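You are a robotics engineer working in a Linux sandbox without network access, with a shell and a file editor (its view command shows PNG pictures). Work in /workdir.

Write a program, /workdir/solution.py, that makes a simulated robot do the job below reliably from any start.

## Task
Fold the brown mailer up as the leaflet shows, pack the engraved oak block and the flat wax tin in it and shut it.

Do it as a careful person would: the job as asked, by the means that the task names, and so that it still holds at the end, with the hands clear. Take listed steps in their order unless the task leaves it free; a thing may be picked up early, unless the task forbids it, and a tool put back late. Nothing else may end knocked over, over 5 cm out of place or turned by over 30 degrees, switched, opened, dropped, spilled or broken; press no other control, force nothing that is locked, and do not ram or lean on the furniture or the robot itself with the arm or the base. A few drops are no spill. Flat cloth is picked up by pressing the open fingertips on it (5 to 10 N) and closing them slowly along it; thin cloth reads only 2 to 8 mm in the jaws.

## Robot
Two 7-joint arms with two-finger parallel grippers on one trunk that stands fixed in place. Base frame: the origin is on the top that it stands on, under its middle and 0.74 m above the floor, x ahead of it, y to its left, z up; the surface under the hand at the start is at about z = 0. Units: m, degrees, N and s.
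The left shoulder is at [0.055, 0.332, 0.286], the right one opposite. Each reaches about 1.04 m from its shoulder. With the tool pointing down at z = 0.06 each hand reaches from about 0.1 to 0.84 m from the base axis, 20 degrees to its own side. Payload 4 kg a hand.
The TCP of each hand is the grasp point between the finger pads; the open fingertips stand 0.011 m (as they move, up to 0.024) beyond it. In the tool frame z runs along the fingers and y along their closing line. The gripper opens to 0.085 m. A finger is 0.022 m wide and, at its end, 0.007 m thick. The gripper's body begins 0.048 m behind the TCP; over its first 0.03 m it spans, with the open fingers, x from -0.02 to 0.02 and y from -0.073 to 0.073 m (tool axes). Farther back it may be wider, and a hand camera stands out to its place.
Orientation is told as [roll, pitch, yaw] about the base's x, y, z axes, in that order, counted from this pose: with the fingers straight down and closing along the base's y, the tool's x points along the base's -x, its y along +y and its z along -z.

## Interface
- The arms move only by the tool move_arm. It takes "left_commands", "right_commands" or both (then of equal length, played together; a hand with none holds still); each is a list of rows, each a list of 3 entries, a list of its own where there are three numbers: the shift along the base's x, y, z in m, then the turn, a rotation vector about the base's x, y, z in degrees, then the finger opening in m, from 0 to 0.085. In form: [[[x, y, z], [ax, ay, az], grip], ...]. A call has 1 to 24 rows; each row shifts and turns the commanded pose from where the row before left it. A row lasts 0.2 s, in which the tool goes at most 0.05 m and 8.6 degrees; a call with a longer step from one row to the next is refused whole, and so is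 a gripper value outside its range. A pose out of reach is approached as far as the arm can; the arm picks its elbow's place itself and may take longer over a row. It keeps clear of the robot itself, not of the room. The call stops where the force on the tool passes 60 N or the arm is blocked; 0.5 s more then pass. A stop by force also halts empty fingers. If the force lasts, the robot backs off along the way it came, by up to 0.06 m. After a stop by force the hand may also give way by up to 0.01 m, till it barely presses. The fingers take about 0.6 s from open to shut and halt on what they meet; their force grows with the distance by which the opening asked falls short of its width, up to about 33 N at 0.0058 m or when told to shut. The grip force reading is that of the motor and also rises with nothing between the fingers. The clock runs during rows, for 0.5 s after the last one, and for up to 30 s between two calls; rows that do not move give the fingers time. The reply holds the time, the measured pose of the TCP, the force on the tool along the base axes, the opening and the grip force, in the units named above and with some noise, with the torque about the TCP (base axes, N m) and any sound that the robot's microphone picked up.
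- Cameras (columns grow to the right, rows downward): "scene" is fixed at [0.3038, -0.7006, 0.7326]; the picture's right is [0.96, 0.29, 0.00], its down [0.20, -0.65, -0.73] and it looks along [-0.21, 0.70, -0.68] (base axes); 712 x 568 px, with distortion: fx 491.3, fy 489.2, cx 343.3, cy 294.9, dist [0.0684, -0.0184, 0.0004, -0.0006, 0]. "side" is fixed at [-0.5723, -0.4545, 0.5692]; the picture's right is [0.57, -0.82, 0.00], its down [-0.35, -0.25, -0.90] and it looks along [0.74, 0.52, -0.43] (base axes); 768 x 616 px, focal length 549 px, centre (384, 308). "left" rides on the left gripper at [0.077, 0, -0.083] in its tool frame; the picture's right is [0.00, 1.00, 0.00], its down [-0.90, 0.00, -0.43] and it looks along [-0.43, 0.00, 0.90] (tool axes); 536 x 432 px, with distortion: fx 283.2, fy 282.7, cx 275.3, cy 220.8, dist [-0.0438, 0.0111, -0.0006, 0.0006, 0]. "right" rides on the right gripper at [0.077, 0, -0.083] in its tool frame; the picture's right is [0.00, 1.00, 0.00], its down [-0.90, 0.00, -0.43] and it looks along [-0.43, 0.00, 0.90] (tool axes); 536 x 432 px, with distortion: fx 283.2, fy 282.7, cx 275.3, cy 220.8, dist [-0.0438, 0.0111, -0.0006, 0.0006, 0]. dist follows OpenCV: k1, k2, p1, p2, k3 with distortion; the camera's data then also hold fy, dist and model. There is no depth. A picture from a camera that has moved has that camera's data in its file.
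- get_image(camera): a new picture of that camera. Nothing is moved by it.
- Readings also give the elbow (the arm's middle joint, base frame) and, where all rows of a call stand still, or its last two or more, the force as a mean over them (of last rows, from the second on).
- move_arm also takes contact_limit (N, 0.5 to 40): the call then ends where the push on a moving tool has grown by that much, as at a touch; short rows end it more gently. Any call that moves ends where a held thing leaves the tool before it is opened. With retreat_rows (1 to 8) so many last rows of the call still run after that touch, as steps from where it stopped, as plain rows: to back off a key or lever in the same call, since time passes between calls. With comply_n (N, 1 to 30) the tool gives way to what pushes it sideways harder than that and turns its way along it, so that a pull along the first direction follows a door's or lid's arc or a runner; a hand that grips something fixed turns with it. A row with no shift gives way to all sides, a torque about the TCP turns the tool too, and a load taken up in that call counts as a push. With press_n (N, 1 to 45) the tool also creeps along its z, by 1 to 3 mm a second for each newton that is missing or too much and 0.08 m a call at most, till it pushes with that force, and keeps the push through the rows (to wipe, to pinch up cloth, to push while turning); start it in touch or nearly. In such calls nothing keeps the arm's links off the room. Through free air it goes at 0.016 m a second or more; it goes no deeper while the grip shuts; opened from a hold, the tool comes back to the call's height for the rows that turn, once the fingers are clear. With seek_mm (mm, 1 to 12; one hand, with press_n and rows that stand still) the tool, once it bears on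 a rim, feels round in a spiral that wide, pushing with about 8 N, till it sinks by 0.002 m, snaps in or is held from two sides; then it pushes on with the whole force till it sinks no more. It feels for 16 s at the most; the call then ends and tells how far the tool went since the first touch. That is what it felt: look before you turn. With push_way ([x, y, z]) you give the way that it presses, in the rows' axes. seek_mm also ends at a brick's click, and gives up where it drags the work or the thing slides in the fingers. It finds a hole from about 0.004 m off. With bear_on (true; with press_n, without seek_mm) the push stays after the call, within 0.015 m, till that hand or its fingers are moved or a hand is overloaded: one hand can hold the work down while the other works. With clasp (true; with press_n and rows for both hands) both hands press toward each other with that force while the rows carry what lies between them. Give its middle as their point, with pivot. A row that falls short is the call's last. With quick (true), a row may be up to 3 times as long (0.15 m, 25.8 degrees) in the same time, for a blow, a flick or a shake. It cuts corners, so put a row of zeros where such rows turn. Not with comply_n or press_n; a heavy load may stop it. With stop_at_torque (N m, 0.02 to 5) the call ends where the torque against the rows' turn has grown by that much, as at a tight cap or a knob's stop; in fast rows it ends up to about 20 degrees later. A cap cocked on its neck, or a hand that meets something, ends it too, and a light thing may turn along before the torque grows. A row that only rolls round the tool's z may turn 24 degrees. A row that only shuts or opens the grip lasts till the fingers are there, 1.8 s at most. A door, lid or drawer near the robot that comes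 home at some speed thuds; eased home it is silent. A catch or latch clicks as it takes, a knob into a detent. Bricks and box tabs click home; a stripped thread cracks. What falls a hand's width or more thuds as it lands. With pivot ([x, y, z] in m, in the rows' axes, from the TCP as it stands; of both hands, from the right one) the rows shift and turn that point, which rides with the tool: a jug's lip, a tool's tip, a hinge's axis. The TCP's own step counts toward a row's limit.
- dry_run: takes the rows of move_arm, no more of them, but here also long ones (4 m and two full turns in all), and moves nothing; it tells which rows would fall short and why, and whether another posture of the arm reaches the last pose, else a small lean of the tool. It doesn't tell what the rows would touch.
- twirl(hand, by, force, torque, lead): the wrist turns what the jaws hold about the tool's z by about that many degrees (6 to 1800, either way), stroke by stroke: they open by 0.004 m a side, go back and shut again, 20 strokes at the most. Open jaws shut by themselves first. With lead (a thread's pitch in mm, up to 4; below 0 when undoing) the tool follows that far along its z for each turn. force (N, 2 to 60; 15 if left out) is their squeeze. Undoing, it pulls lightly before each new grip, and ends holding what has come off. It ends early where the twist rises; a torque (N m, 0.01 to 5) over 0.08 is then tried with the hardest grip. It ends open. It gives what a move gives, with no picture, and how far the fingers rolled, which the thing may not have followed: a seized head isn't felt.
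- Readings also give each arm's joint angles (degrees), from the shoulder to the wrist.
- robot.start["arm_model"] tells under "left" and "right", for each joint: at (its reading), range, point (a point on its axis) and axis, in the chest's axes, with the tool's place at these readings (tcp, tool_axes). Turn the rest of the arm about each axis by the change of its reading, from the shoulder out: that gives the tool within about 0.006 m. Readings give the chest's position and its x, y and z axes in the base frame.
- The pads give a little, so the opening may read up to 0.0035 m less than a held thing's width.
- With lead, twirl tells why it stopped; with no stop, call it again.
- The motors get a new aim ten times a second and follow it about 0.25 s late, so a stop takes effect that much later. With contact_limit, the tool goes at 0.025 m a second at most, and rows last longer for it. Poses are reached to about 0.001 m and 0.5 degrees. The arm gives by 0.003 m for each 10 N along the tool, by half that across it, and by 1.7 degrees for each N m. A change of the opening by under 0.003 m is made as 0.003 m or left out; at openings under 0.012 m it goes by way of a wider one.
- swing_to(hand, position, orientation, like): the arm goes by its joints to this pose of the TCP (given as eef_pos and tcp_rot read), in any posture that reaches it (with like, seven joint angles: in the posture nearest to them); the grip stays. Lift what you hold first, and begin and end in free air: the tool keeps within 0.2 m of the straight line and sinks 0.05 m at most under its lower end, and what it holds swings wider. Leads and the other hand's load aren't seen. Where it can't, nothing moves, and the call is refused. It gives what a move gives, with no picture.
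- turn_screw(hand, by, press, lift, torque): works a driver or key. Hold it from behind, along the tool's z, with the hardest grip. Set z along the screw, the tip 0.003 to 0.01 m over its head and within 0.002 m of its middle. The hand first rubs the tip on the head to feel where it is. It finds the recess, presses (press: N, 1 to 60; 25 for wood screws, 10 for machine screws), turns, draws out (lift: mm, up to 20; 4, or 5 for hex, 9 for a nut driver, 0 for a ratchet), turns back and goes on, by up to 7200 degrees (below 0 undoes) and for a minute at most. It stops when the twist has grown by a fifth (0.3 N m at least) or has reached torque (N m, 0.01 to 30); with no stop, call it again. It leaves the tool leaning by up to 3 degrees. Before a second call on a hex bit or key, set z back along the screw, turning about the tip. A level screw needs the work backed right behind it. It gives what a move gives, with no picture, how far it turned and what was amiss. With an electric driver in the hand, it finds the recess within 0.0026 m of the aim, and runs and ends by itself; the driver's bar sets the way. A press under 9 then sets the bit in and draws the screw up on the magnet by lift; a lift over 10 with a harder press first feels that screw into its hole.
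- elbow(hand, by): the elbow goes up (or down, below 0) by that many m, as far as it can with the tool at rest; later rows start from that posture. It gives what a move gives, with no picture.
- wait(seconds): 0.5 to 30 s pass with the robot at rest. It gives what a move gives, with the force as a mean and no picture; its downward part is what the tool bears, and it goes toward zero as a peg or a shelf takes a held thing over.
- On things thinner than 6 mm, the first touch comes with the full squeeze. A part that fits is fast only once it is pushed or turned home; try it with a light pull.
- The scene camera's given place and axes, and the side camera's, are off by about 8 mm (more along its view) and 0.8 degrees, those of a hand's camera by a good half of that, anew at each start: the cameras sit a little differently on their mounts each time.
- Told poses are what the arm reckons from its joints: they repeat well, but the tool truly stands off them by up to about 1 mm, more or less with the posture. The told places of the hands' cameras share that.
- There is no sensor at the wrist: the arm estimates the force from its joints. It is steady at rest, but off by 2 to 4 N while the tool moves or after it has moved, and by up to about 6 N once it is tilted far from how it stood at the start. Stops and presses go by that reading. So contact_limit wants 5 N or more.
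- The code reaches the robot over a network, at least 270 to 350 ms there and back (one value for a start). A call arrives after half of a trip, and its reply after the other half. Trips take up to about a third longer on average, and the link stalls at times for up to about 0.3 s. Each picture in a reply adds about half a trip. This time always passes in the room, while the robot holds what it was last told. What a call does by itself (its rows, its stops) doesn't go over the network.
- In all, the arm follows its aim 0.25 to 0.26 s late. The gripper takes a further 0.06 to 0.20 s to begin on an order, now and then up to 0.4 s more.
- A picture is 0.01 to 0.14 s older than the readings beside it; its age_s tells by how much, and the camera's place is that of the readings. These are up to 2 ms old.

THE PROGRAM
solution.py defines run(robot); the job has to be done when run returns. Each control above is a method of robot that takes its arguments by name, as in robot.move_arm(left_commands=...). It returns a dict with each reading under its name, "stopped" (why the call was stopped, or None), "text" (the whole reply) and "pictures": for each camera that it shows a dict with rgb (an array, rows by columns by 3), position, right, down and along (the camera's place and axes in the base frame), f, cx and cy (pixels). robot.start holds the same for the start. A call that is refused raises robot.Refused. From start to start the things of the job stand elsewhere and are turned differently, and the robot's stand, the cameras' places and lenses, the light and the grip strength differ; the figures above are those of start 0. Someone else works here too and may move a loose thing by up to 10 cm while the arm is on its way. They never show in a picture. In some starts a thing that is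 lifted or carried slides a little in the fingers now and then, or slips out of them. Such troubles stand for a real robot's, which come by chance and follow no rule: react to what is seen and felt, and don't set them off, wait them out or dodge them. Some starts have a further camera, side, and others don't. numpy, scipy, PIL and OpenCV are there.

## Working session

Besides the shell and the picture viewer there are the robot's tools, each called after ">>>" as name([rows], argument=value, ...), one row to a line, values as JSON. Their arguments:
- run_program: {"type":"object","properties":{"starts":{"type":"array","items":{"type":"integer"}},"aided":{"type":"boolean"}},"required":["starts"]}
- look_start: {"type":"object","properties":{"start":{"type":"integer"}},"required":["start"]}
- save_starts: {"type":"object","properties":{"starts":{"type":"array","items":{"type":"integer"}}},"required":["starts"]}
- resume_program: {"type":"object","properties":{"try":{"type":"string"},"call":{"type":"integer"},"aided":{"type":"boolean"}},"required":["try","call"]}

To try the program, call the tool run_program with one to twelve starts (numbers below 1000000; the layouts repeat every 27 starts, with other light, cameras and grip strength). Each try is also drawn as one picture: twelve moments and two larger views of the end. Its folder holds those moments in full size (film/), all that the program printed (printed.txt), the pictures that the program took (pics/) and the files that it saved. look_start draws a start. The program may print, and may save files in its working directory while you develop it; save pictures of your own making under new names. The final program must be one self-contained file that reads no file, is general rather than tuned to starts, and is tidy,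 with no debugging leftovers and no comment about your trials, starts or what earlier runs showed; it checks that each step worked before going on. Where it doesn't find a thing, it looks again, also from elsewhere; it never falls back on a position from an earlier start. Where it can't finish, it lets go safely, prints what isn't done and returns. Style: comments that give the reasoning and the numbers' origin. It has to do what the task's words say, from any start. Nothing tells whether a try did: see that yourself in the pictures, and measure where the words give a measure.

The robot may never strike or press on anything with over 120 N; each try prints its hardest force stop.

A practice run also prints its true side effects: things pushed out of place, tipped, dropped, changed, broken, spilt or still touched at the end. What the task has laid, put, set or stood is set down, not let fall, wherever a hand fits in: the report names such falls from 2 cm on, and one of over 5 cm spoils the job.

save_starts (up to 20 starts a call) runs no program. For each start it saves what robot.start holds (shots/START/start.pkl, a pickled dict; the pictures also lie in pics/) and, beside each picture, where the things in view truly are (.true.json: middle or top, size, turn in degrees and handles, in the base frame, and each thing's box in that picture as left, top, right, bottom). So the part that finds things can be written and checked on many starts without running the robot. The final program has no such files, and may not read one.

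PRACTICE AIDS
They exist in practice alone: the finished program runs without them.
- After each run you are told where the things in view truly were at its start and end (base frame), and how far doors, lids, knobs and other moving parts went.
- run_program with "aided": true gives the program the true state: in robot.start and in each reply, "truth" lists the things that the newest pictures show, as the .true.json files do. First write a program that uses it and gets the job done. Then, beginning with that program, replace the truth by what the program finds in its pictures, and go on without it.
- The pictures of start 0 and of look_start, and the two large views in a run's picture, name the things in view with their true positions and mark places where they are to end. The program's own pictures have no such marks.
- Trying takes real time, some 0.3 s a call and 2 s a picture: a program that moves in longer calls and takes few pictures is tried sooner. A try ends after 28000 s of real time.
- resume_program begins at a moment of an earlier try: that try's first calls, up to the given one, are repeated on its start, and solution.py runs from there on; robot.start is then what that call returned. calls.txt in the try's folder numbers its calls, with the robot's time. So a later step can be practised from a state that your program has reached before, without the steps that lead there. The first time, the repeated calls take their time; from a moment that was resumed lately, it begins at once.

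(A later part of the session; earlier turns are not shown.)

```bash
cd /workdir; cat final/e_job.py
```

```text
# ---------------------------------------------------------------- the job

def placed(box, keys, side=1):
    """Keys in the mailer's frame, each a pose or (pose, opening), as keys for that side's hand."""
    return [(box @ key[0].on_side(side), key[1]) if isinstance(key, tuple) else box @ key.on_side(side)
            for key in keys]


def angles_of(panel, angles):
    return [{panel: angle} for angle in angles]


def apart(one, other):
    """How far two places differ: mm, with a degree as the 2 mm it makes at the mailer's side."""
    return np.linalg.norm((one.p - other.p)[:2]) + 2 * abs(wrap(one.yaw - other.yaw))


class Job:
    def __init__(self, robot):
        self.arms = Arms(robot)
        self.eyes = Eyes(self.arms)
        self.box = None      # the mailer's place
        self.angles = {}     # its folds
        self.loose = []      # the raised panels that nothing holds at their angle
        self.items = {}      # where the block and the tin lie on the table; None for one that is lost
        self.table = None    # the plan's cells that are table, with nothing else on it
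        self.holder = self.grip = None   # the hand that pinches the front wall, and its pose on the mailer
        self.troubles = 0    # in the present step
        self.doubts = []     # the angles that its trouble may have left panels at, as choices for `look`

    # ------------------------------------------------------------ looking

    def shape(self):
        return mailer_shape(self.box, self.angles)

    def rest(self, *hands, off=None):
        """Lifts hands to where they see the mailer and leave the other hand room over it, or over `off`."""
        work = off or self.box or Frame()
        for hand in hands or SIDE:
            side = SIDE[hand]
            watch = WATCH.shifted(0, np.clip(side * work.p[1] - 20, 0, 220), 0).on_side(side)
            if np.linalg.norm(self.arms.at[hand].p - watch.p) > 25:
                self.arms.travel(hand, watch, 85)

    def look(self, *hands, expect=None, choices=(), views=None):
        """Measures the mailer anew. With `expect`, it is trouble if it is not where it was.

        Each of the `choices` lists sets of angles that some panels may have."""
        views = views or [self.eyes.view(hand) for hand in hands or SIDE]
        before, believed = self.box, self.angles
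        self.choose(views, choices, believed)
        self.box, self.angles = self.eyes.follow_mailer(views, self.box, self.angles, self.loose)
        if expect and apart(before, self.box) > expect:
            raise Trouble('the mailer has moved')
        if self.holder:
            # The pads tell the wall's plane better than a picture does. Along it, it may have slid.
            self.check_pinch()
            held = self.arms.at[self.holder] @ self.grip.inverse()
            slid = held.inverse()(self.box.p)[1]
            self.box, self.grip = flat(*held((0, slid, 0))[:2], held.yaw), self.grip.shifted(0, -slid, 0)
        self.choose(views, choices, believed)

    def choose(self, views, choices, believed):
        """Takes the angles with which the silhouette suits the pictures best.

        A panel seen nearly edge-on says little, so each degree off the belief counts as 3 pixels."""
        def cost(option):
            return (misfit(views, mailer_shape(self.box, {**self.angles, **option}))
                    + 3 * sum(abs(angle - believed.get(name, 0)) for name, angle in option.items()))

        for options in choices:
            self.angles = {**self.angles, **min(options, key=cost)}

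    def approach(self, hand, hover, side=1, choices=()):
        """Goes over the work and looks once more, since things may be moved while the arm travels."""
        self.arms.travel(hand, eased(hand, self.box @ hover.on_side(side)), 85)
        other = OTHER[hand]
        self.look(hand, *[other] * int(self.arms.at[other].p[2] > 100), expect=20, choices=choices)

    def survey(self, lookouts):
        self.arms.play({hand: [(Frame(at.R, (min(at.p[0], 470), at.p[1], 360)), 85)]   # up, and within reach
                        for hand, at in self.arms.at.items()})
        views = []
        for lookout in lookouts:
            for hand, side in SIDE.items():
                self.arms.swing(hand, lookout.on_side(side))
            views += [self.eyes.view(hand) for hand in SIDE]
        return views

    def find_things(self):
        views = self.survey(LOOKOUTS)
        self.eyes.learn_table(views)
        self.box = self.eyes.find_blank(views) or self.eyes.find_blank(views + self.survey(MORE_LOOKOUTS))
        if not self.box:
            raise Trouble('the mailer is not in sight')
        self.items = {name: self.eyes.find_item(name, views, self.shape()) for name in ITEM_WIDTH}
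        things = self.shape() + [part for name in self.items for part in item_shape(name, self.place_of(name))]
        self.table = (shares(views)['bare'] > 0.5) | grown(footprint(things), 4)

    def place_of(self, name):
        """Where an item lies. One that is lost is looked for, from other places too."""
        views = []
        for lookouts in (LOOKOUTS, MORE_LOOKOUTS):
            if not self.items[name]:
                views += self.survey(lookouts)
                self.items[name] = self.eyes.find_item(name, views, self.shape())
        if not self.items[name]:
            raise Trouble(f'the {name} is not in sight')
        return self.items[name]

    # ------------------------------------------------------------ holding and moving the mailer

    def work(self, hand, keys, side=1, **options):
        return self.arms.move(hand, *placed(self.box, keys, side), **options)

    def both(self, keys, **options):
        return self.arms.play({hand: placed(self.box, keys, side) for hand, side in SIDE.items()}, **options)

    def hold_down(self, hand, press):
        """Shut fingers on the base; 11 mm past the touch the arm's give makes about 25 N."""
        self.approach(hand, press.shifted(0, 0, 130))
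        self.work(hand, [(press.shifted(0, 0, 130), 0), press.shifted(0, 0, 12)])
        if not self.arms.lower(hand, 20):
            raise Trouble('felt nothing to press on')
        self.arms.move(hand, self.arms.at[hand].shifted(0, 0, -11), step=5)

    def pinch(self, hand, grip):
        """Takes the front wall. It leans out by up to 20 degrees, so the fingers start further out."""
        self.let_go()
        self.rest(OTHER[hand])
        self.approach(hand, grip.shifted(-7, 0, 130))
        self.work(hand, [(grip.shifted(-8, 0, 0).at_height(100), 55)])
        if not self.work(hand, [grip.shifted(-5, 0, 35), grip], contact_limit=12):
            raise Trouble('the fingers met something on their way over the front wall')
        self.arms.grip(hand, 0)
        self.holder, self.grip = hand, grip
        self.angles['front'] = 90
        self.check_pinch()

    def check_flap(self, hands, what):
        if not all(1.2 < self.arms.width(hand) < 2 * CARD for hand in hands):
            raise Trouble(f'{what} is not between the fingers')

    def check_pinch(self):
        self.check_flap([self.holder], 'the front wall')

    def carry(self, *places):
        self.arms.move(self.holder, *[place @ self.grip for place in places], step=15)
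        self.box = places[-1]
        self.check_pinch()

    def let_go(self):
        if self.holder:
            hand, self.holder = self.holder, None
            self.arms.grip(hand, 40)
            self.work(hand, [self.grip.shifted(-4, 0, 0).at_height(110)])
            self.rest(hand)

    def bring(self, stand):
        """Takes the mailer to a stand by its front wall, with a new pinch where the wrist runs out."""
        for _ in range(4):
            if apart(self.box, stand) < 16:
                return
            self.let_go()
            way = clear_way(self.box, stand)
            hand, grip, reach = plan_pinch(way, 5 if len(self.items) == 2 else 35)   # over what is packed
            if reach < 2:
                break
            self.pinch(hand, grip)
            self.carry(*way[1:reach])
            self.let_go()
            self.look()
        if apart(self.box, stand) > 16:
            raise Trouble('could not bring the mailer to where it can be worked on')

    def leave_at(self, stand):
        if self.holder:
            self.rest(OTHER[self.holder], off=stand)
            self.carry(*clear_way(self.box, stand)[1:])
            self.let_go()
        self.bring(stand)

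    def hold_at(self, hand, grip, stand):
        """Ends with that pinch at that stand."""
        if self.holder != hand or not np.allclose(self.grip.p, grip.p, atol=15):
            way = clear_way(self.box, stand)[:-2]   # the stands themselves are chosen to be just in reach
            if pinch_reach(hand, grip, way) < len(way):
                self.leave_at(stand)
            self.pinch(hand, grip)
        self.carry(*clear_way(self.box, stand)[1:])

    def cramped(self):
        """Whether the blank's front wall lies flat and too near the trunk to be raised there."""
        if self.angles.get('front', 0) > 20 or abs(self.box.yaw) > 90:
            return False
        # The way of its cut edge, and that of each ear's end till the wall leans in.
        corners = self.box([(-25, -148, 40), (-112, -145, 15), (-112, 145, 15), (-25, 148, 40)])
        swept = np.vstack([beads(start, end, 16) for start, end in zip(corners, corners[1:])])
        return gap(swept, TRUNK) < 0 or not plan_front(self.box)

    def draw_blank(self):
        """Slides the flat blank from under the mast, a finger in each notch between ear and wing.

        Fingers that only press on the card slip on it as easily as it slips on the table."""
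        way = straight_way(self.box, FRONT_STAND)

        def finger(hand, place, u, v, z):
            tip = eased(hand, place @ pose(u, v, z, 0, 0, 180 * (hand == 'right')).on_side(SIDE[hand]))
            return tip.shifted(0, 0, abs(tip.R[2, :2]) @ PAD)

        def fingers(*keys, step=15):
            self.arms.play({hand: [(finger(hand, *key), 0) for key in keys] for hand in SIDE}, step)

        for hand in SIDE:
            self.arms.travel(hand, finger(hand, self.box, 146, 152, 130), 85)
        self.look(expect=20)
        fingers((self.box, 146, 152, 130), (self.box, 146, 152, 12), step=30)
        fingers((self.box, 146, 152, -2), (self.box, 138.3, 133, -2), step=6)
        fingers(*[(place, 138.3, 133, -2) for place in way[1:]], step=8)
        self.box = FRONT_STAND
        fingers((self.box, 143, 145, -1), (self.box, 143, 145, 100))
        self.rest()
        self.look()

    # ------------------------------------------------------------ the block and the tin

    def bench(self):
        """The cells that the blank and the fingers round it will pass over."""
        if self.loose == ['lid']:   # it is a box by now
            return grown(footprint(self.shape()), 70 / CELL)
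        places = [side_stand(side, x, y) for side in (1, -1) for x, y in ((168, 38), (232, 66))]
        shapes = [mailer_shape(place, {'front': 76, 'back': 76}) for place in places]
        if 'back' not in self.angles:
            start = self.box
            if self.cramped():
                shapes += [mailer_shape(place, {}) for place in straight_way(start, FRONT_STAND)]
                start = FRONT_STAND
            shapes += [mailer_shape(place, {'front': 76}) for place in clear_way(start, BACK_STAND)]
        return grown(footprint(sum(shapes, [])), 28 / CELL)

    def obstacles(self, name):
        """For each hand, what it has to keep off while it moves this item."""
        raised = edge_points([part for panel, part in zip(PANELS, self.shape())
                              if panel.endswith(('lid', 'tuck', 'wing'))])[::3]
        balls = [TRUNK, fence(self.table), np.c_[raised, np.zeros(len(raised))][raised[:, 2] > 30]]
        balls += [beads(place((-25 * (other == 'block'), 0, 0)), place((25 * (other == 'block'), 0, 0)), 28)
                  for other, place in self.items.items() if other != name and place]
        return {hand: np.vstack(balls + [self.arms.balls(OTHER[hand]) + (0, 0, 0, ARM_GAP)]) for hand in SIDE}

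    def park(self, name):
        """Sets an item down on bare table off the bench, if possible where it can be taken from straight above."""
        place = self.place_of(name)
        others = [part for other, at in self.items.items() if other != name and at for part in item_shape(other, at)]
        taken = self.bench() | grown(footprint(others), 30 / CELL)   # with room for the fingers
        free = ndimage.binary_closing(self.table, iterations=2) & ~taken
        room = cv2.distanceTransform(np.uint8(free), cv2.DIST_L2, 5) * CELL
        spots = PLAN_CORNER + 7 * CELL * np.argwhere(room[::7, ::7] > np.linalg.norm(ITEM_SLABS[name].corners[0]) + 12)

        def awkwardness(spot):
            upright = any(all(feasible(hand, pose(*spot, 3, 0, 0, camera), 85) for camera in (0, 90 * side))
                          for hand, side in SIDE.items())
            return np.linalg.norm(spot - place.p[:2]) + 2000 * (not upright)

        goals = [(spot, range(0, 360, 45)) for spot in sorted(spots[(spots[:, 0] > -60) & (spots[:, 0] < 290)],
                                                              key=awkwardness)]
        set_down = self.transfer(name, goals, (0, 10, -10, 20, -20, 30, -30, 40, -40), into=None)
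        if not set_down:
            raise Trouble(f'found no place for the {name} that a hand can take it to')
        self.items[name] = set_down

    def transfer(self, name, goals, leans, into):
        """Picks an item up and sets it down at one of the goals. Returns its new place, or None if
        no hand can do that."""
        arms = self.arms
        for _ in range(3):
            place = self.place_of(name)
            self.rest(off=place)
            plan = plan_transfer(name, place, goals, leans, self.obstacles(name), into, self.troubles)
            if not plan:
                return None
            hand, grasp, keys, end = plan
            arms.travel(hand, grasp.backed(ITEM_HOVER), 85)
            seen = self.items[name] = self.eyes.find_item(name, [self.eyes.view(hand)], self.shape())
            if seen:   # either end of the block will do, and the tin is round
                seen = flat(*seen.p[:2], place.yaw + (name == 'block') * wrap(2 * (seen.yaw - place.yaw)) / 2)
                if apart(seen, place) < 25:
                    break
        else:
            raise Trouble(f'the {name} is not where it was seen')
        goal = end @ grasp.inverse() @ place
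        grasp = seen @ place.inverse() @ grasp
        arms.move(hand, grasp.backed(45))
        if not arms.move(hand, grasp, contact_limit=10):
            raise Trouble(f'the fingers met something on their way down to the {name}')
        arms.grip(hand, 0)
        self.items[name] = None

        def check_grasp():
            if abs(arms.width(hand) - ITEM_WIDTH[name]) > 6:
                raise Trouble(f'the {name} is not in the fingers')
< truncated lines 301-498 >
...st('left')
        self.look_at_back()
        if self.angles['back'] < 65 or self.angles['lid'] > -10:
            raise Trouble('the back wall was not folded all the way')

    def side_look(self, hand, *choices):
        self.approach(hand, pose(-12, 135, 185, 0, 0, 90), SIDE[hand], choices)

    def hold_for(self, hand, x, y):
        """The other hand takes the front wall, well away from the side where this one is to work."""
        side = SIDE[hand]
        self.hold_at(OTHER[hand], pinch_at(-45, -90).on_side(side), side_stand(side, x, y))

    def fold_ears(self, hand):
        arms, side = self.arms, SIDE[hand]
        self.hold_for(hand, 205, 54)
        self.side_look(hand)
        arms.grip(hand, 0)
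        start = eased(hand, self.box @ FRONT_EAR[0].on_side(side))
        arms.swing(hand, start.at_height(90))
        if not arms.move(hand, start, contact_limit=12):
            raise Trouble('the fingers met something on their way behind the front ear')
        self.work(hand, FRONT_EAR[1:], side, step=15)
        arms.wait(4)
        self.work(hand, FRONT_EAR[-2:3:-1] + [pose(-15, 135, 32, 0, 0, 30), pose(-10, 140, 100, 0, 0, 30)], side, step=20)
        for part, step in ((BACK_EAR[:4], 25), (BACK_EAR[4:], 15)):
            stands = [side_stand(side, *at) for at, _ in part]
            arms.play({hand: [eased(hand, stand @ key.on_side(side)) for stand, (_, key) in zip(stands, part)],
                       self.holder: [stand @ self.grip for stand in stands]}, step)
            self.box = stands[-1]
        arms.wait(4)
        away = [BACK_EAR[-2][1], BACK_EAR[-3][1], pose(0, 140, 40, 5, 15, 125), pose(-10, 150, 130, 5, 10, 100)]
        arms.move(hand, *[eased(hand, key) for key in placed(self.box, away, side)], step=20)
        self.check_pinch()
        ears = (f'{hand} front ear', f'{hand} back ear')
        self.angles.update(dict.fromkeys(ears, 85))
        self.side_look(hand, *[angles_of(ear, (85, 5, -20, -45)) for ear in ears])
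        if min(self.angles[ear] for ear in ears) < 85:
            raise Trouble('an ear did not stay in')

    def lift_side(self, hand):
        """The holder tips the mailer up, so that the fingers get under the side panel."""
        arms, side = self.arms, SIDE[hand]
        arms.grip(hand, 0)
        outside = pose(-8, 280, 12, 20, 32, 80)
        arms.swing(hand, self.box @ outside.at_height(110).on_side(side))
        self.work(hand, [outside], side)
        held = arms.at[self.holder]
        arms.move(self.holder, held.shifted(6, 0, 38), step=10)
        self.work(hand, [outside.shifted(0, -10, -3), outside.shifted(0, -37, -3)], side, step=10)
        arms.play({self.holder: [held], hand: placed(self.box, SIDE_WALL[:1], side)}, step=10)
        self.work(hand, SIDE_WALL[1:6], side, step=13)

    def seat_wall(self, hand):
        """The tabs need a push of about 25 N. While the pads hold the wall lightly, the leaning hand
        gives it with the edge of its palm, which meets the wall's top with the fingertips 15 mm up."""
        arms, side = self.arms, SIDE[hand]
        arms.clicks = 0
        for shift in (0, 2, -2):
            astride = pose(30, 100 + shift, 28, -28, 0, 0)
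            self.work(hand, [(astride.shifted(0, -3, 0), 18)], side, step=8)
            self.work(hand, [(astride, 9)], side)
            self.work(hand, [astride.at_height(1)], side, step=2)
            arms.wait(2)
            if arms.clicks:
                break
        self.work(hand, [(astride, 40)], side, step=5)
        self.work(hand, [pose(10, 101, 90, -10, 0, 0), pose(0, 98, 130, 0, 0, 0)], side)

    def roll_wall(self, hand):
        side, creases = SIDE[hand], [f'{hand} {name}' for name in ('outer', 'top', 'inner')]
        stages = [dict(zip(creases, angles)) for angles in ROLL_STAGES]
        self.doubts = [stages]
        self.hold_for(hand, 232, 66)
        self.side_look(hand)
        stage = ROLL_STAGES.index(tuple(self.angles.get(name, 0) for name in creases))
        if stage < 4:
            self.lift_side(hand)
        else:
            self.arms.swing(hand, self.box @ SPRUNG_WALL[0][0].on_side(side))
            self.work(hand, SPRUNG_WALL[1:], side, step=13)
        self.angles.update(stages[-2])
        # The fingers begin up to 0.6 s after the arm, so each key gets a call of its own.
        for key in SIDE_WALL[6 + (stage >= 4):]:
            self.work(hand, [key], side, step=8)
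        # The outer pad stays on the outer wall while the inner one draws the inner wall to it.
        self.work(hand, [(pose(0, 106 - opening / 2, 16, 0, 0, 0), opening) for opening in (30, 24)], side)
        self.seat_wall(hand)
        if not self.arms.clicks and stage < 6:
            raise Trouble('its tabs did not click home')
        self.angles.update({**stages[-1], f'{hand} front ear': 90, f'{hand} back ear': 90, 'front': 90, 'back': 88})
        self.loose = ['lid']

    def hold_by_the_right(self):
        """A shallow pinch, over what is packed, leaning out of the other hand's way."""
        self.hold_at('right', pinch_at(-55, 90, z=35, lean_v=-10), TUCK_STAND)

    def stand_lid(self, radius):
        """Pushes the lid 14 degrees past upright, from behind its far end; it springs back to upright."""
        self.hold_by_the_right()
        self.rest('left')
        self.look('left')
        now = vec(self.angles['back'], min(self.angles['lid'] - 6, -10))
        keys = [pose(*folded({'back': back, 'lid': lid})['lid']((LID_HINGE + radius, 60, 0)) + (11, 0, -22))
                for back, lid in np.linspace(now, (90, 16), 8)]
        self.arms.travel('left', self.box @ keys[0].shifted(8, 0, 0).at_height(280), 0)
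        self.work('left', [keys[0].shifted(8, 0, 0)] + keys, step=15)
        self.arms.wait(3)
        clear = keys[-1].shifted(radius / 3, 0, 0)
        self.work('left', [clear, clear.shifted(10, 0, 60)], step=20)
        self.rest('left')
        self.angles.update(back=88, lid=0)
        self.look('left', choices=[angles_of('lid', range(-50, 20, 3))])
        if self.angles['lid'] < -15:
            raise Trouble('the lid did not stay upright')

    def crease_wings(self):
        """Both at once, so that their pulls cancel and the box needs no holder."""
        self.leave_at(BOX_STAND)
        self.rest()
        self.look()
        # The open fingers take in 30 degrees to either side, so a second go suits flat and creased wings.
        lid, start = self.angles['lid'], 30 * any(wing in self.angles for wing in WINGS)
        self.pinch_flap({hand: self.box @ wing_grip(lid, start).on_side(side) for hand, side in SIDE.items()},
                        125, 'a wing')
        self.angles.update(dict.fromkeys(WINGS, 60))
        self.both([wing_grip(lid * (1 - wing / 105), wing) for wing in range(start + 15, 106, 15)])
        self.arms.wait(3)
        self.check_flap(SIDE, 'a wing')
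        self.both([wing_grip(0, wing) for wing in (90, 75, 62)])
        self.both([(wing_grip(0, 62), 30)])
        self.both([wing_grip(0, 62).backed(125)])
        self.rest()
        self.angles['lid'] = 0
        self.look(choices=[angles_of(wing, range(0, 90, 10)) for wing in WINGS])
        if min(self.angles[wing] for wing in WINGS) < 40:
            raise Trouble('a wing did not keep its crease')

    def crease_tuck(self):
        """The lid is drawn back as the tuck is rolled forward, so that the hand stays nearly upright."""
        self.hold_by_the_right()
        self.rest('left')
        self.look('left', expect=20)
        self.pinch_flap({'left': self.box @ tuck_grip(self.angles['lid'], min(20, self.angles['tuck']))}, 75, 'the tuck')
        self.angles['tuck'] = 50
        self.work('left', [tuck_grip(*key) for key in ((-20, 20), (-40, 40), (-58, 58), (-62, 75), (-62, 92), (-62, 108))],
                  step=15)
        self.arms.wait(3)
        self.check_flap(['left'], 'the tuck')
        self.work('left', [tuck_grip(-50, 86), tuck_grip(-36, 63)])
        self.arms.grip('left', 40)
        self.work('left', [tuck_grip(-36, 63).backed(55)])
        self.rest('left')
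        self.angles['lid'] = -15
        self.look('left', choices=[angles_of('tuck', range(0, 90, 5))])
        if self.angles['tuck'] < 25:
            raise Trouble('the tuck did not keep its crease')

    def look_at_lid(self):
        """From 30 degrees on the wings reach down inside the side walls; above that they spring out."""
        self.rest()
        self.look(choices=[[{'lid': lid, 'tuck': tuck, **dict.fromkeys(WINGS, 88 if lid >= 30 else 60)}
                            for lid in range(90, -21, -3) for tuck in (90, 70, 50)]])

    def lower_lid(self):
        """Each hand holds a wing square to the lid and brings it down inside the side wall. There
        the wings' friction keeps the lid about half shut, if it is let back slowly."""
        self.leave_at(BOX_STAND)
        self.look_at_lid()
        lid = np.clip(self.angles['lid'] - 3, -6, 15)
        start, opening = corner_hold(lid, 60, 8, 26, 84)
        for hand, side in SIDE.items():
            self.arms.travel(hand, self.box @ start.shifted(8, 55, 55).on_side(side), 85)
        self.look(expect=20)
        self.both([(start.shifted(*by), opening) for by in ((8, 55, 55), (4, 28, 10), (2, 4, 0))], step=15)
        self.both([corner_hold(*key) for key in (
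            (lid + 3, 80, 8, 26, 84), (lid + 3, 99, 8, 26, 84), (20, 99, 8, 24, 84), (30, 99, 10, 23, 85),
            (40, 99, 12, 22, 86), (50, 99, 14, 22, 87), (65, 97, 17, 22, 91))], step=8)
        self.arms.wait(3)
        self.both([corner_hold(65, 84, 17, 22, 91)], step=8)
        self.both([corner_hold(lid, 84, 15, 22, 91) for lid in range(58, 29, -7)], step=3)
        last = corner_hold(30, 84, 15, 22, 91)[0]
        self.both([last.shifted(15, 60, 15), last.shifted(15, 80, 60)], step=20)
        self.box = self.box @ flat(-9, 0)   # the push on the lid slides the box
        self.angles.update({'lid': 42, **dict.fromkeys(WINGS, 88)})
        self.look_at_lid()
        if self.angles['lid'] < 33:
            raise Trouble('the wings did not stay inside the walls')

    def tuck_in(self):
        """One hand backs the box. The other bends the tuck under and leads it behind the front wall."""
        if self.angles['lid'] < 33:
            self.lower_lid()
        # A jolt would let the lid slip up, so the box is not touched till a pad is over the lid.
        self.approach('left', pose(108, 20, 140, 12, 0, 0))
        self.work('left', [(pose(92, 20, 45, 15, 0, 0), 80), pose(80, 20, 40, 15, 0, 0)], step=15)
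        first, opening = nose_hold(min(45, self.angles['lid'] - 3), 62, 46, 94, 4)
        self.arms.travel('right', self.box @ first.shifted(0, 0, 50), opening)
        self.work('right', [first, nose_hold(45, 70, 48, 92, 4)], step=10)
        self.work('left', [pose(69, 20, 40, 15, 0, 0)], step=3)
        keys = [nose_hold(*key) for key in (
            (46, 80, 48, 92, 4), (47, 92, 48, 90, 4), (48, 105, 47, 84, 3), (49, 118, 46, 80),
            (58, 118, 40, 78), (64, 114, 34, 78), (70, 108, 26, 80), (75, 104, 17, 84))]
        self.work('right', keys, step=10)
        last, opening = keys[-1]
        self.work('right', [(last.shifted(*(-8 * last.R[:, 1])), opening + 16)])
        self.work('right', [last.shifted(-12, 0, 30)], step=5)
        over = pose(-30, 0, 150, -10, 0, 90)
        self.work('right', [over])
        self.arms.grip('right', 0)
        self.work('right', [over.at_height(69)], step=12)
        self.arms.wait(4)
        self.work('right', [over])
        self.work('left', [pose(95, 20, 150, 15, 0, 0)])
        self.angles.update(lid=90, tuck=90)
        self.look_at_lid()
        if self.angles['lid'] < 83 or self.angles['tuck'] < 70:
            raise Trouble('the lid did not stay shut')

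    # ------------------------------------------------------------ the whole

    def back_off(self):
        """Opens the fingers, draws them back the way they point, and lifts the hands clear.

        One hand may be in the other's way, so each has two goes."""
        self.holder = None
        for hand in SIDE:
            if self.arms.at[hand].p[2] < LANE - 40:
                with contextlib.suppress(Trouble):
                    if 1.2 < self.arms.width(hand) < 20:
                        self.arms.grip(hand, 35)
                    self.arms.move(hand, self.arms.at[hand].backed(90), step=20, contact_limit=25)
        for hand in (*SIDE, *SIDE):
            with contextlib.suppress(Trouble):
                self.rest(hand)

    def take_stock(self):
        """After trouble the loose panels may have any angle, and the mailer may be out of view."""
        choices = self.doubts + [angles_of(name, range(-48 * (name == 'lid'), 97, 6)) for name in self.loose]
        try:
            self.look(choices=choices)
        except Trouble:
            views = self.survey(LOOKOUTS)
            self.rest()
            self.look(choices=choices, views=views)

    def steps(self):
        return [('find the mailer, the block and the tin', self.find_things),
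                ('move the block and the tin out of the way', self.clear_bench),
                ('raise the front wall', self.raise_front),
                ('raise the back wall', self.raise_back),
                ('crease the back wall', self.crease_back),
                ('fold in the left ears', lambda: self.fold_ears('left')),
                ('fold in the right ears', lambda: self.fold_ears('right')),
                ('roll the right wall over', lambda: self.roll_wall('right')),
                ('roll the left wall over', lambda: self.roll_wall('left')),
                ('pack the block', lambda: self.pack('block')),
                ('pack the tin', lambda: self.pack('tin')),
                ('stand the lid upright', lambda: self.stand_lid(LID + 63)),
                ('crease the wings', self.crease_wings),
                ('crease the tuck', self.crease_tuck),
                ('stand the lid upright again', lambda: self.stand_lid(LID)),
                ('lower the lid with its wings inside', self.lower_lid),
                ('tuck the lid in', self.tuck_in)]

    def attempt(self, what, step):
        """Tries a step up to six times, with a fresh look after each trouble."""
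        self.doubts = []
        for self.troubles in range(6):
            try:
                if self.troubles and self.box:
                    self.take_stock()
                step()
                return True
            except Trouble as trouble:
                print(f'Trying to {what}: {trouble}.')
            self.back_off()
        return False


def run(robot):
    job = Job(robot)
    steps = job.steps()
    for index, (what, step) in enumerate(steps):
        if not job.attempt(what, step):
            print('Not done: ' + '; '.join(what for what, _ in steps[index:]) + '.')
            return
    print('The mailer is folded, packed and shut.')
```

```bash
cd /workdir; sed -n 298,500p final/e_job.py
```

```text
        def check_grasp():
            if abs(arms.width(hand) - ITEM_WIDTH[name]) > 6:
                raise Trouble(f'the {name} is not in the fingers')

        def set_down(tip, shove=(0, 0, 0)):
            arms.move(hand, tip.at_height(arms.at[hand].p[2]))
            low = tip.shifted(0, 0, 12)
            arms.move(hand, low, low.shifted(*shove), tip.shifted(*shove).shifted(0, 0, -4), step=5, contact_limit=8)
            check_grasp()
            return arms.at[hand].p[2] < tip.p[2] + 12

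        def release():
            arms.grip(hand, ITEM_WIDTH[name] + 7)
            arms.move(hand, arms.at[hand].backed(ITEM_HOVER))

        check_grasp()
        arms.move(hand, *keys)
        check_grasp()
        if into:
            self.look(OTHER[hand])
            end = self.box @ into.inverse() @ end
        # The block is shoved up to the back wall, 10 mm off, or the tuck would come down on it.
        shove = self.box.R[:, 0] * (12 if into and name == 'block' else 0)
        if (into and apart(self.box, into) > 30) or not set_down(end, shove):
            arms.move(hand, *keys[::-1])
            set_down(grasp)
            release()
            self.items[name] = seen
            raise Trouble(f'the {name} did not go into its place')
        release()
        self.rest()
        return goal

    def clear_bench(self):
        for name in self.items:
            if (footprint(item_shape(name, self.place_of(name))) & self.bench()).any():
                self.park(name)

    def pack(self, name):
        self.leave_at(BOX_STAND)
        (u, v), cameras = BERTHS[name]
        for _ in range(2):
            goals = [(self.box((u, v, 0))[:2], [self.box.yaw + camera for camera in cameras])]
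            if self.transfer(name, goals, (0, 6, -6), into=self.box):
                del self.items[name]
                return
            self.park(name)   # it lies where it can only be taken at a slant
        raise Trouble(f'no hand can take the {name} into the mailer')

    # ------------------------------------------------------------ the folds

    def feel_edge(self, hand, bite):
        """The pictures may be 5 mm off. So the finger edges up to the card till it pushes with 7 N,
        which is 2 mm short of a good bite, and the mailer is taken to lie accordingly."""
        idle = self.arms.force(hand)
        for shift in range(-9, 4, 2):
            self.work(hand, [bite.shifted(shift, 0, 0)], step=5)
            if (idle - self.arms.force(hand)) @ self.box.R[:, 0] > 7:
                break
        self.box = self.box @ flat(shift + 2, 0)

    def raise_front(self):
        self.clear_bench()
        self.rest()
        if self.angles.get('front', 0) > 55:   # enough for the pinch that follows
            return
        for _ in range(3):
            if self.cramped():
                self.draw_blank()
        plan = plan_front(self.box)
        if not plan:
            raise Trouble('the hands cannot get at the front wall')
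        holder, press, lifter, (first, second, push) = plan
        self.hold_down(holder, press)
        outside = first[0].shifted(-15, 0, 0)
        self.approach(lifter, outside.shifted(0, 0, 130))
        self.work(lifter, [(outside.shifted(0, 0, 130), 0), outside.at_height(12)])
        self.work(lifter, [outside], step=5)
        self.feel_edge(lifter, first[0])
        self.angles['front'], self.loose = 45, ['front']
        for stroke in (first, second + push):
            self.work(lifter, stroke, step=7)
            self.arms.wait(3)
        away = Frame(push[-1].R, (-100, push[-1].p[1], 54))
        self.work(lifter, [away, away.at_height(130)])
        self.rest(lifter)
        self.work(holder, [press.shifted(0, 0, 100)])
        self.rest()
        self.angles['front'] = 76
        self.look(choices=[angles_of('front', range(0, 100, 5))])
        if self.angles['front'] < 60:
            raise Trouble('the front wall did not stay up')

    def lift_lid(self):
        """Takes the tuck's edge up by friction, as at the front wall. That leaves the edge a little
        off the table, so that the finger can then go deeper and sweep it over."""
        outside = lid_edge(0, 258, 0)
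        self.approach('left', outside.at_height(130))
        self.work('left', [(outside.at_height(130), 0), outside.at_height(10)])
        # Where the lid hangs over the table's edge, the finger can go below it.
        self.arms.lower('left', 24)
        under = 2.5 - self.arms.at['left'].p[2]
        self.work('left', [lid_edge(0, 256, under), lid_edge(0, 244, under)], step=5)
        self.work('left', [lid_edge(angle, radius, under + 0.5 * (angle > 2)) for angle, radius in (
            (1, 244), (2, 244), (5, 244), (10, 243.3), (15, 242.3), (20, 240.7), (24, 239.3), (28, 238))], step=12)
        self.work('left', [lid_edge(*key) for key in ((20, 245, 3), (12, 252, 3), (6, 262, 3))], step=20)

    def sweep_lid(self):
        """Folds the lid over to about 115 degrees, from where it springs back to about 55."""
        end = folded(self.angles)['tuck']((TUCK_HINGE + 62, 0, 0))
        keys = [key for key in LID_SWEEP if key.p[2] > end[2] - 40]
        self.work('left', [keys[0].shifted(max(0, end[0] + 25 - keys[0].p[0]), 0, 0)] + keys, step=22)
        self.work('left', LID_SWEEP[-2:-6:-1] + [pose(300, BACK_LINE, 150)], step=30)
        self.rest('left')
        self.choose([self.eyes.view('left')], [angles_of('lid', range(0, 90, 4))], {'lid': 55})
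        self.loose = ['front', 'lid']

    def pinch_flap(self, grips, reach, what):
        """Slides open fingers `reach` mm along standing flaps and shuts them. `grips` are by hand."""
        for hand, grip in grips.items():
            self.arms.travel(hand, grip.backed(reach), 70)
        if not self.arms.play({hand: [grip] for hand, grip in grips.items()}, contact_limit=8):
            raise Trouble(f'the fingers met something on their way over {what}')
        self.arms.play({hand: [(grip, 0)] for hand, grip in grips.items()})
        self.check_flap(grips, what)

    def look_at_back(self):
        """The back wall, the lid and the tuck, which the sweep may have creased a little."""
        self.look('left', choices=[[{'back': back, 'lid': slope - back, 'tuck': tuck} for tuck in (0, 15)
                                    for back in (0, 15, 30, *range(40, 96, 4)) for slope in range(24, 104, 6)]])

    def raise_back(self):
        """A push on the lid only bends the lid's own hinge. But a pinched wing fixes the lid, and
        the back wall then has to follow like a crank."""
        self.clear_bench()
        back = self.angles.get('back', 0)
        self.hold_at('right', pinch_at(BACK_LINE, 90), back_stand(back))
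        if back + self.angles.get('lid', 0) < 12:
            self.lift_lid()
            self.sweep_lid()
        elif back + self.angles['lid'] < 40:
            self.arms.travel('left', self.box @ pose(325, BACK_LINE, 240), 0)
            self.sweep_lid()
        slope = back + self.angles['lid']
        if slope < 40:
            raise Trouble('the lid did not come up')
        self.pinch_flap({'left': self.box @ crank_grip(back, slope)}, 130, 'the wing')
        self.angles['back'], self.loose = 45, ['front', 'back', 'lid']
        if back < 20:
            # At small angles the pull would tip the base up rather than fold the crease. So for the
            # first 60 degrees the holder spreads its fingers and bears on the base with the inner one.
            spread = self.grip.shifted(36, 0, 0).at_height(CARD - shortfall(80) - 6)
            self.work('right', [(self.grip, 30), (spread.at_height(self.grip.p[2]), 80)], step=15)
            self.work('right', [spread], step=5)
            self.work('left', [crank_grip(angle, slope) for angle in (*np.linspace(back, 60, 7)[1:], 48, 38, 30)], step=10)
            self.work('right', [spread.at_height(self.grip.p[2]), (self.grip, 30)], step=15)
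            self.arms.grip('right', 0)
            self.check_pinch()
            back = 30
        # The holder shifts the mailer as the lid comes up, so that the other hand stays within reach.
        angles = np.linspace(back, 143, 10)[1:]
        self.arms.play({'left': [back_stand(angle) @ crank_grip(angle, np.interp(angle, (back, 120), (slope, 90)))
                                 for angle in angles],
                        'right': [back_stand(angle) @ self.grip for angle in angles]}, step=12)
        self.box = FOLD_STAND
        self.arms.wait(3)
        self.work('left', [crank_grip(*fold) for fold in ((128, 90), (112, 90), (96, 88), (82, 82))], step=15)
        self.arms.grip('left', 40)
        self.arms.move('left', self.arms.at['left'].backed(125))
        self.angles.update(back=72, lid=0)
        self.rest('left')
        self.look_at_back()
        if self.angles['back'] < 50:
            raise Trouble('the back wall did not stay up')

    def crease_back(self):
        """The lid's weight pulls the back wall out by 10 degrees, so it is folded as far as it goes.

        The leaning hand pushes on the wall itself. The lid meets the holder and is bent back, out of
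        the way of the next steps; the ears meet the flat side panels and are bent back too."""
        self.hold_at('right', pinch_at(BACK_LINE, 90), BACK_STAND)
        self.look('left', expect=20)
        u, _, z = folded(self.angles)['tuck']((TUCK_HINGE + 62, 0, 0))
        # The hand leans more than the lid does, or the tuck's edge would catch on the wrist.
        inward = [pose(u, BACK_LINE, z, lean, 0, 0) for u, z, lean in (
            (u + 75, z + 30, 5), (u + 70, z - 60, 14), (u / 2 + 110, z / 2 - 45, 30), (135, 36, 42))]
        arc = [behind('back', {'back': angle}, (HALF_DEPTH + 56, BACK_LINE),
                      aim(np.interp(angle, (70, 110), (42, 35)), 0, 0)) for angle in (*range(63, 164, 10), 169, 175)]
        self.arms.travel('left', self.box @ inward[0], 0)
        self.work('left', inward[1:], step=25)
        # The ears give way only slowly, so the last degrees are taken with pauses.
        for keys in (arc[:-2], arc[-2:-1], arc[-1:]):
            self.work('left', keys, step=10)
            self.arms.wait(3)
        self.work('right', [Frame(aim(8, 0, 90), self.grip.p)])
        self.arms.wait(7)
        self.work('right', [self.grip])
        self.work('left', arc[-2:2:-1] + [pose(u, BACK_LINE, z, lean, 0, 0) for u, z, lean in (
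            (120, 45, 36), (170, 45, 33), (235, 35, 20), (280, 45, 5), (285, 150, 0))], step=20)
        self.angles.update({'back': 84, 'lid': -42, 'left back ear': -38, 'right back ear': -38})
        self.rest('left')
        self.look_at_back()
        if self.angles['back'] < 65 or self.angles['lid'] > -10:
```

```bash
cd /workdir; cat final/a_geo.py final/b_arms.py
```

```text
"""Folds a die-cut mailer, packs an oak block and a wax tin in it and shuts it.

Lengths are in mm and angles in degrees. A hand's pose is that of the tip of its shut fingers.
Poses on the mailer are given in its own frame: the origin under the middle of its base, u from
the front wall toward the lid, v to the left, z up.

Creased card springs back to about 0.56 of the angle at which it was held, so every flap is folded
well past its place and held there for some seconds. The blank weighs next to nothing, so one hand
holds it while the other folds.
"""
import contextlib
import itertools
import re

import cv2
import numpy as np
from scipy import ndimage, optimize
from scipy.spatial.transform import Rotation


class Trouble(Exception):
    """A step did not go as planned."""


# ---------------------------------------------------------------- geometry

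def sind(angle):
    return np.sin(np.radians(angle))


def cosd(angle):
    return np.cos(np.radians(angle))


def vec(*parts):
    return np.array(parts, float)


def unit(v):
    return np.asarray(v, float) / np.linalg.norm(v)


def bearing(v):
    return np.degrees(np.arctan2(v[1], v[0]))


def wrap(angle):
    return (angle + 180) % 360 - 180


def turn(rotvec):
    return Rotation.from_rotvec(np.array(rotvec, float), degrees=True).as_matrix()


def turn_of(matrix):
    return Rotation.from_matrix(matrix).as_rotvec(degrees=True)


def axes(z, x):
    """The rotation with this z axis and its x axis as near to `x` as can be."""
    z = unit(z)
    x = unit(np.asarray(x, float) - z * np.dot(x, z))
    return np.array([x, np.cross(z, x), z]).T


class Frame:
    """A rotation R and a place p. Calling it maps points out of the frame."""

    def __init__(self, R=np.eye(3), p=(0, 0, 0)):
        self.R, self.p = R, np.array(p, float)

    def __call__(self, points):
        return np.asarray(points, float) @ self.R.T + self.p

    def __matmul__(self, other):
        return Frame(self.R @ other.R, self(other.p))

    def inverse(self):
        return Frame(self.R.T, -self.p @ self.R)

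    def shifted(self, *by):
        return Frame(self.R, self.p + by)

    def backed(self, by):
        """Drawn back along the fingers."""
        return Frame(self.R, self.p - by * self.R[:, 2])

    def at_height(self, z):
        return Frame(self.R, (*self.p[:2], z))

    def on_side(self, side):
        """A hand pose written for the left side (1), mirrored for the right (-1)."""
        mirror = np.diag([1., side, 1.])
        return Frame(mirror @ self.R @ mirror, mirror @ self.p)

    @property
    def yaw(self):
        return bearing(self.R[:, 0])


def flat(x, y, yaw=0):
    """The frame of a thing that lies on the table."""
    return Frame(turn([0, 0, yaw]), (x, y, 0))


def aim(lean_u=0, lean_v=0, camera=180):
    """Tool axes: the wrist leans toward +u and +v, the camera stands out toward that bearing."""
    z = -unit([np.tan(np.radians(lean_u)), np.tan(np.radians(lean_v)), 1])
    x = vec(cosd(camera), sind(camera), 0)
    x[2] = -(x @ z) / z[2]
    return axes(z, x)


def pose(u, v, z, *attitude):
    return Frame(aim(*attitude), (u, v, z))


# ---------------------------------------------------------------- the things

CARD = 3.0
HALF_DEPTH = 61.4    # from the middle of the base to the front and back creases
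WALL = 67.0          # height of a wall, crease to edge
LID = 119.5          # lid, from its hinge to the tuck's crease
LID_HINGE = HALF_DEPTH + WALL
TUCK_HINGE = LID_HINGE + LID
BLOCK = (100., 52., 19.)
TIN = (55., 55., 20.)


def die_cut():
    """The blank as measured in pictures of it.

    For each panel: its parent, a point on its crease, the way it runs from there, its outline."""
    panels = {
        'base': (None, None, None, [(-61.4, -103.2), (61.4, -103.2), (61.4, 103.2), (-61.4, 103.2)]),
        'front': ('base', (-61.4, 0), (-1, 0), [(-61.4, -100), (-61.4, 100), (-128.5, 100), (-128.5, 11),
                                                (-121, 8), (-117.5, 0), (-121, -8), (-128.5, -11),
                                                (-128.5, -100)]),
        'back': ('base', (61.4, 0), (1, 0), [(61.4, -100), (128.5, -100), (128.5, 100), (61.4, 100)]),
        'lid': ('back', (128.5, 0), (1, 0), [(128.5, -92), (248, -92), (248, 92), (128.5, 92)]),
        'tuck': ('lid', (248, 0), (1, 0), [(248, -88), (291, -88), (305, -82), (311, -68), (311, 68),
                                           (305, 82), (291, 88), (248, 88)])}
    left = (('front ear', 'front', [(-65, 100), (-65, 158.5), (-111, 158.5), (-126, 132), (-127, 100)]),
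            ('back ear', 'back', [(65, 100), (127, 100), (126, 132), (111, 158.5), (65, 158.5)]),
            ('outer', 'base', [(-63, 103.2), (63, 103.2), (63, 170.2), (-63, 170.2)]),
            ('top', '{} outer', [(-60, 170.2), (60, 170.2), (60, 177), (-60, 177)]),
            ('inner', '{} top', [(-59, 177), (59, 177), (56, 243.5), (-56, 243.5)]),
            ('wing', 'lid', [(131, 92), (243, 92), (223, 151), (185, 151), (171, 144), (155, 132), (141, 116),
                             (131, 96)]))
    for (hand, side), (name, parent, outline) in itertools.product(SIDE.items(), left):
        panels[f'{hand} {name}'] = (parent.format(hand), (0, side * outline[0][1]), (0, side),
                                    [(u, side * v) for u, v in outline])
    return panels


SIDE = {'left': 1, 'right': -1}
OTHER = {'left': 'right', 'right': 'left'}
PANELS = die_cut()
WINGS = ('left wing', 'right wing')


def folded(angles):
    """For each panel, the frame that takes its flat coordinates to where these folds put them."""
    frames = {'base': Frame()}
    for name, (parent, crease, way, _) in PANELS.items():
        if parent:
            R = turn(vec(way[1], -way[0], 0) * angles.get(name, 0))
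            crease = vec(*crease, CARD / 2)
            frames[name] = frames[parent] @ Frame(R, crease - R @ crease)
    return frames


# ---------------------------------------------------------------- the arms

TIP = 24.            # the shut fingertips stand this far beyond the TCP
WRIST = 334.         # and this far from the wrist's centre (arm_model)
UPPER_ARM, FOREARM = 421., 314.
SHOULDER = vec(60, 330, 286)   # the left one
PAD = (11., 7.)      # a fingertip's half width and its thickness
DOWN = np.diag([-1., 1., -1.])
LANE = 310.          # travelling height: over the upright lid (251) and the leaflet (265)
NEAR, FAR = 256., 705.   # the elbow's stops keep the wrist between 254 and 735 from the shoulder
JOINT_LIMITS = vec(165, 120, 170, 170, 150, 112, 171)   # a few degrees inside the joints' ranges


def shortfall(opening):
    """How far open fingertips end short of shut ones: each swings on a 57.5 mm link."""
    return 57.5 - np.sqrt(57.5 ** 2 - (opening / 2 - 5.6) ** 2)


def from_shoulder(hand, tip):
    """The wrist as seen from the shoulder, mirrored to the left arm."""
    return tip.on_side(SIDE[hand]).backed(WRIST).p - SHOULDER


def posture(hand, tip):
    """Joint angles that reach a pose with the elbow on top."""
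    wrist = from_shoulder(hand, tip)
    span = np.clip(np.linalg.norm(wrist), 200, UPPER_ARM + FOREARM - 1)

    def corner(a, b, opposite):
        return np.degrees(np.arccos((a * a + b * b - opposite ** 2) / (2 * a * b)))

    elbow = 180 - corner(UPPER_ARM, FOREARM, span)
    lift = bearing((wrist[2], np.hypot(*wrist[:2]))) - corner(UPPER_ARM, span, FOREARM)
    forearm = turn([0, 0, bearing(wrist)]) @ turn([0, lift + elbow, 0])
    R = forearm.T @ tip.on_side(SIDE[hand]).R
    roll, bend, spin = Rotation.from_matrix(R).as_euler('ZYZ', degrees=True)
    if abs(roll) > 135:
        roll, bend, spin = wrap(roll + 180), -bend, spin + 180
    return vec(-bearing(wrist), lift, 0, elbow, roll, bend, wrap(spin - 180))


def beads(start, end, radius):
    """A rod as a row of balls (x, y, z, radius)."""
    count = 2 + int(np.linalg.norm(np.subtract(end, start)) / (0.8 * radius))
    return np.c_[np.linspace(start, end, count), np.full(count, radius)]


# The camera mast with its foot and bracket, and the columns under the two shoulders.
COLUMNS = {hand: beads((60, 330 * side, 15), (60, 330 * side, 290), 49) for hand, side in SIDE.items()}
TRUNK = np.vstack([[(0, 0, 12, 56)], beads((0, 0, 110), (-110, 0, 735), 22), *COLUMNS.values(),
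                   beads((-90, 10, 102), (52, 10, 102), 21), beads((-90, -10, 102), (52, -10, 102), 21)])
ARM_GAP = 28.   # the robot keeps one arm about this far from the other
# Behind the fingers: palm, camera, its bracket and the wrist, in the tip's frame.
PALM = np.vstack([[(0, 20, -112, 31), (0, -20, -112, 31), (55, 0, -123, 26), (78, 0, -123, 26), (-35, 0, -130, 25),
                   (57, 22, -177, 28), (57, -22, -177, 28)], beads((0, 0, -175), (0, 0, -WRIST), 47)])


def hand_balls(tip, opening):
    half, short = opening / 2, shortfall(opening)
    finger = np.array([(0, half + 4, -short - 11, 11), (0, half + 7, -short - 30, 12),
                       (0, half + 10, -short - 50, 16), (0, 0.7 * half + 27, -short - 70, 16),
                       (0, 0.3 * half + 46, -92, 16)])
    balls = np.vstack([finger, finger * (1, -1, 1, 1), PALM])
    return np.c_[tip(balls[:, :3]), balls[:, 3]]


def gap(balls, others):
    """The least distance between two sets of balls."""
    apart = np.linalg.norm(balls[:, None, :3] - others[:, :3], axis=2)
    return (apart - balls[:, 3:] - others[:, 3]).min()


def arm_balls(hand, tip, opening=0):
    """The hand and the forearm as they will stand at a pose."""
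    heading, lift = posture(hand, tip)[:2]
    elbow = SHOULDER + UPPER_ARM * vec(sind(lift) * cosd(heading), -sind(lift) * sind(heading), cosd(lift))
    return np.vstack([hand_balls(tip, opening), beads(tip.backed(WRIST).p, elbow * (1, SIDE[hand], 1), 46)])


def feasible(hand, tip, opening=0, obstacles=TRUNK):
    if not NEAR <= np.linalg.norm(from_shoulder(hand, tip)) <= FAR or (abs(posture(hand, tip)) > JOINT_LIMITS).any():
        return False
    balls = arm_balls(hand, tip, opening)
    return gap(balls, obstacles) > 5 and gap(balls, COLUMNS[OTHER[hand]]) > ARM_GAP


def eased(hand, tip):
    """The pose, leant away from the shoulder about the fingertips as far as the elbow needs."""
    while np.linalg.norm(wrist := from_shoulder(hand, tip)) < NEAR + 4:
        outward = unit(wrist[:2]) * (1, SIDE[hand])
        tip = Frame(turn([-outward[1], outward[0], 0]) @ tip.R, tip.p)
    return tip


class Arms:
    """Moves the hands to absolute poses. `at` and `opening` hold what they were last told."""

    def __init__(self, robot):
        self.robot, self.reply = robot, robot.start
        self.at = {hand: self.measured(hand) for hand in SIDE}
        self.opening = {hand: min(85, self.width(hand)) for hand in SIDE}
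        self.clicks = 0

    def measured(self, hand):
        R = Rotation.from_euler('xyz', self.reply[f'{hand}_tcp_rot'], degrees=True).as_matrix() @ DOWN
        return Frame(R, vec(*self.reply[f'{hand}_eef_pos']) * 1000).backed(-TIP)

    def width(self, hand):
        return self.reply[f'{hand}_grip_width'] * 1000

    def force(self, hand):
        return vec(*self.reply[f'{hand}_force'])

    def balls(self, hand):
        """The arm and the hand where they are now."""
        tip, elbow = self.at[hand], vec(*self.reply[f'{hand}_elbow']) * 1000
        return np.vstack([hand_balls(tip, self.opening[hand]), beads(tip.backed(WRIST).p, elbow, 46),
                          beads(elbow, SHOULDER * (1, SIDE[hand], 1), 50)])

    def call(self, control, **arguments):
        try:
            self.reply = getattr(self.robot, control)(**arguments)
        except self.robot.Refused as refusal:
            raise Trouble(f'{control} was refused: {refusal}')
        self.clicks += sum(line.count('click') for line in self.reply['text'].split('\n')
                           if line.startswith('heard'))

    def wait(self, seconds):
        self.call('wait', seconds=seconds)

    def rows_through(self, plan, step):
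        """Cuts each hand's way through its keys into as many rows as the slowest hand needs."""
        rows = {hand: [(self.at[hand], self.opening[hand])] for hand in plan}
        for keys in zip(*plan.values()):
            legs = {}
            for hand, key in zip(plan, keys):
                start, opening = rows[hand][-1]
                goal, wanted = key if isinstance(key, tuple) else (key, opening)
                legs[hand] = start, opening, turn_of(goal.R @ start.R.T), goal.p - start.p, wanted - opening
            count = 1 + int(max(max(np.linalg.norm(spin) / 8, np.linalg.norm(shift) / step)
                                for _, _, spin, shift, _ in legs.values()) - 1e-6)
            for hand, (start, opening, spin, shift, widen) in legs.items():
                rows[hand] += [(Frame(turn(spin * t) @ start.R, start.p + shift * t), opening + widen * t)
                               for t in np.arange(1, count + 1) / count]
        return {hand: way[1:] for hand, way in rows.items()}

    def play(self, plan, step=35, **options):
        """Takes the hands through their keys, each a pose or (pose, opening), `step` mm a row.

        Returns False if a touch that was asked for (contact_limit) ended the move."""
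        rows = self.rows_through(plan, step)
        done, total = 0, len(next(iter(rows.values())))
        while done < total:
            commands = {}
            for hand, way in rows.items():
                tcps = [self.at[hand].backed(TIP)] + [tip.backed(TIP) for tip, _ in way[done:done + 24]]
                commands[f'{hand}_commands'] = [
                    [list((b.p - a.p) / 1000), list(turn_of(b.R @ a.R.T)), float(np.clip(opening, 0, 85)) / 1000]
                    for a, b, (_, opening) in zip(tcps, tcps[1:], way[done:])]
            self.call('move_arm', **commands, **options)
            stopped = self.reply['stopped'] or ('out of reach' if 'out of reach' in self.reply['text'] else '')
            row = re.search(r'row (\d+)', stopped)
            done = min(total, done + (int(row[1]) if row else 24))
            for hand, way in rows.items():
                self.at[hand], self.opening[hand] = way[done - 1]
            if not stopped:
                continue
            # A stop ends the push of both hands, also of one that was holding still.
            self.at = {hand: self.measured(hand) for hand in SIDE}
            if 'left the tool' in stopped:
                # A flap that springs off the fingers is reported like this too, so the move goes
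                # on. Whoever carries something checks the fingers' width.
                rest = {hand: way[min(done, total - 1):] for hand, way in rows.items()}
                return self.play(rest, step, **options)
            if 'contact_limit' in options:
                return False
            raise Trouble(stopped)
        return True

    def move(self, hand, *keys, **options):
        return self.play({hand: keys}, **options)

    def grip(self, hand, opening):
        self.move(hand, (self.at[hand], opening))

    def swing(self, hand, tip):
        """Goes by the joints, since rows let the shoulder's joints drift toward their stops.

        Where the robot finds no such way, as right beside its other arm, it goes straight."""
        try:
            self.call('swing_to', hand=hand, position=list(tip.backed(TIP).p / 1000), like=list(posture(hand, tip)),
                      orientation=list(Rotation.from_matrix(tip.R @ DOWN).as_euler('xyz', degrees=True)))
        except Trouble:
            self.move(hand, tip)
            return
        self.at[hand] = self.measured(hand) if self.reply['stopped'] else tip
        if self.reply['stopped']:
            raise Trouble(self.reply['stopped'])

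    def travel(self, hand, goal, opening):
        """Up, over and down to a pose in free air. Up there the hand hangs straight, within reach."""
        def over(tip):
            outward = tip.p[:2] - SHOULDER[:2] * (1, SIDE[hand])
            excess = max(0, np.linalg.norm(outward) - 590)
            options = [pose(*(tip.p[:2] - excess * unit(outward)), LANE, 0, 0, tip.yaw + by) for by in (0, 15, -15)]
            return min(options, key=lambda option: max(160, abs(posture(hand, option)[6] - posture(hand, tip)[6]),
                                                       abs(posture(hand, option)[6])))

        if self.at[hand].p[2] < LANE - 40:
            self.swing(hand, over(self.at[hand]))
        if abs(opening - self.opening[hand]) > 1:
            self.grip(hand, opening)
        if goal.p[2] < LANE - 40:
            self.swing(hand, over(goal))
        self.swing(hand, goal)

    def lower(self, hand, by):
        """Goes down by so much, or till it touches something. Returns whether it did."""
        return not self.move(hand, self.at[hand].shifted(0, 0, -by), step=5, contact_limit=7)
```

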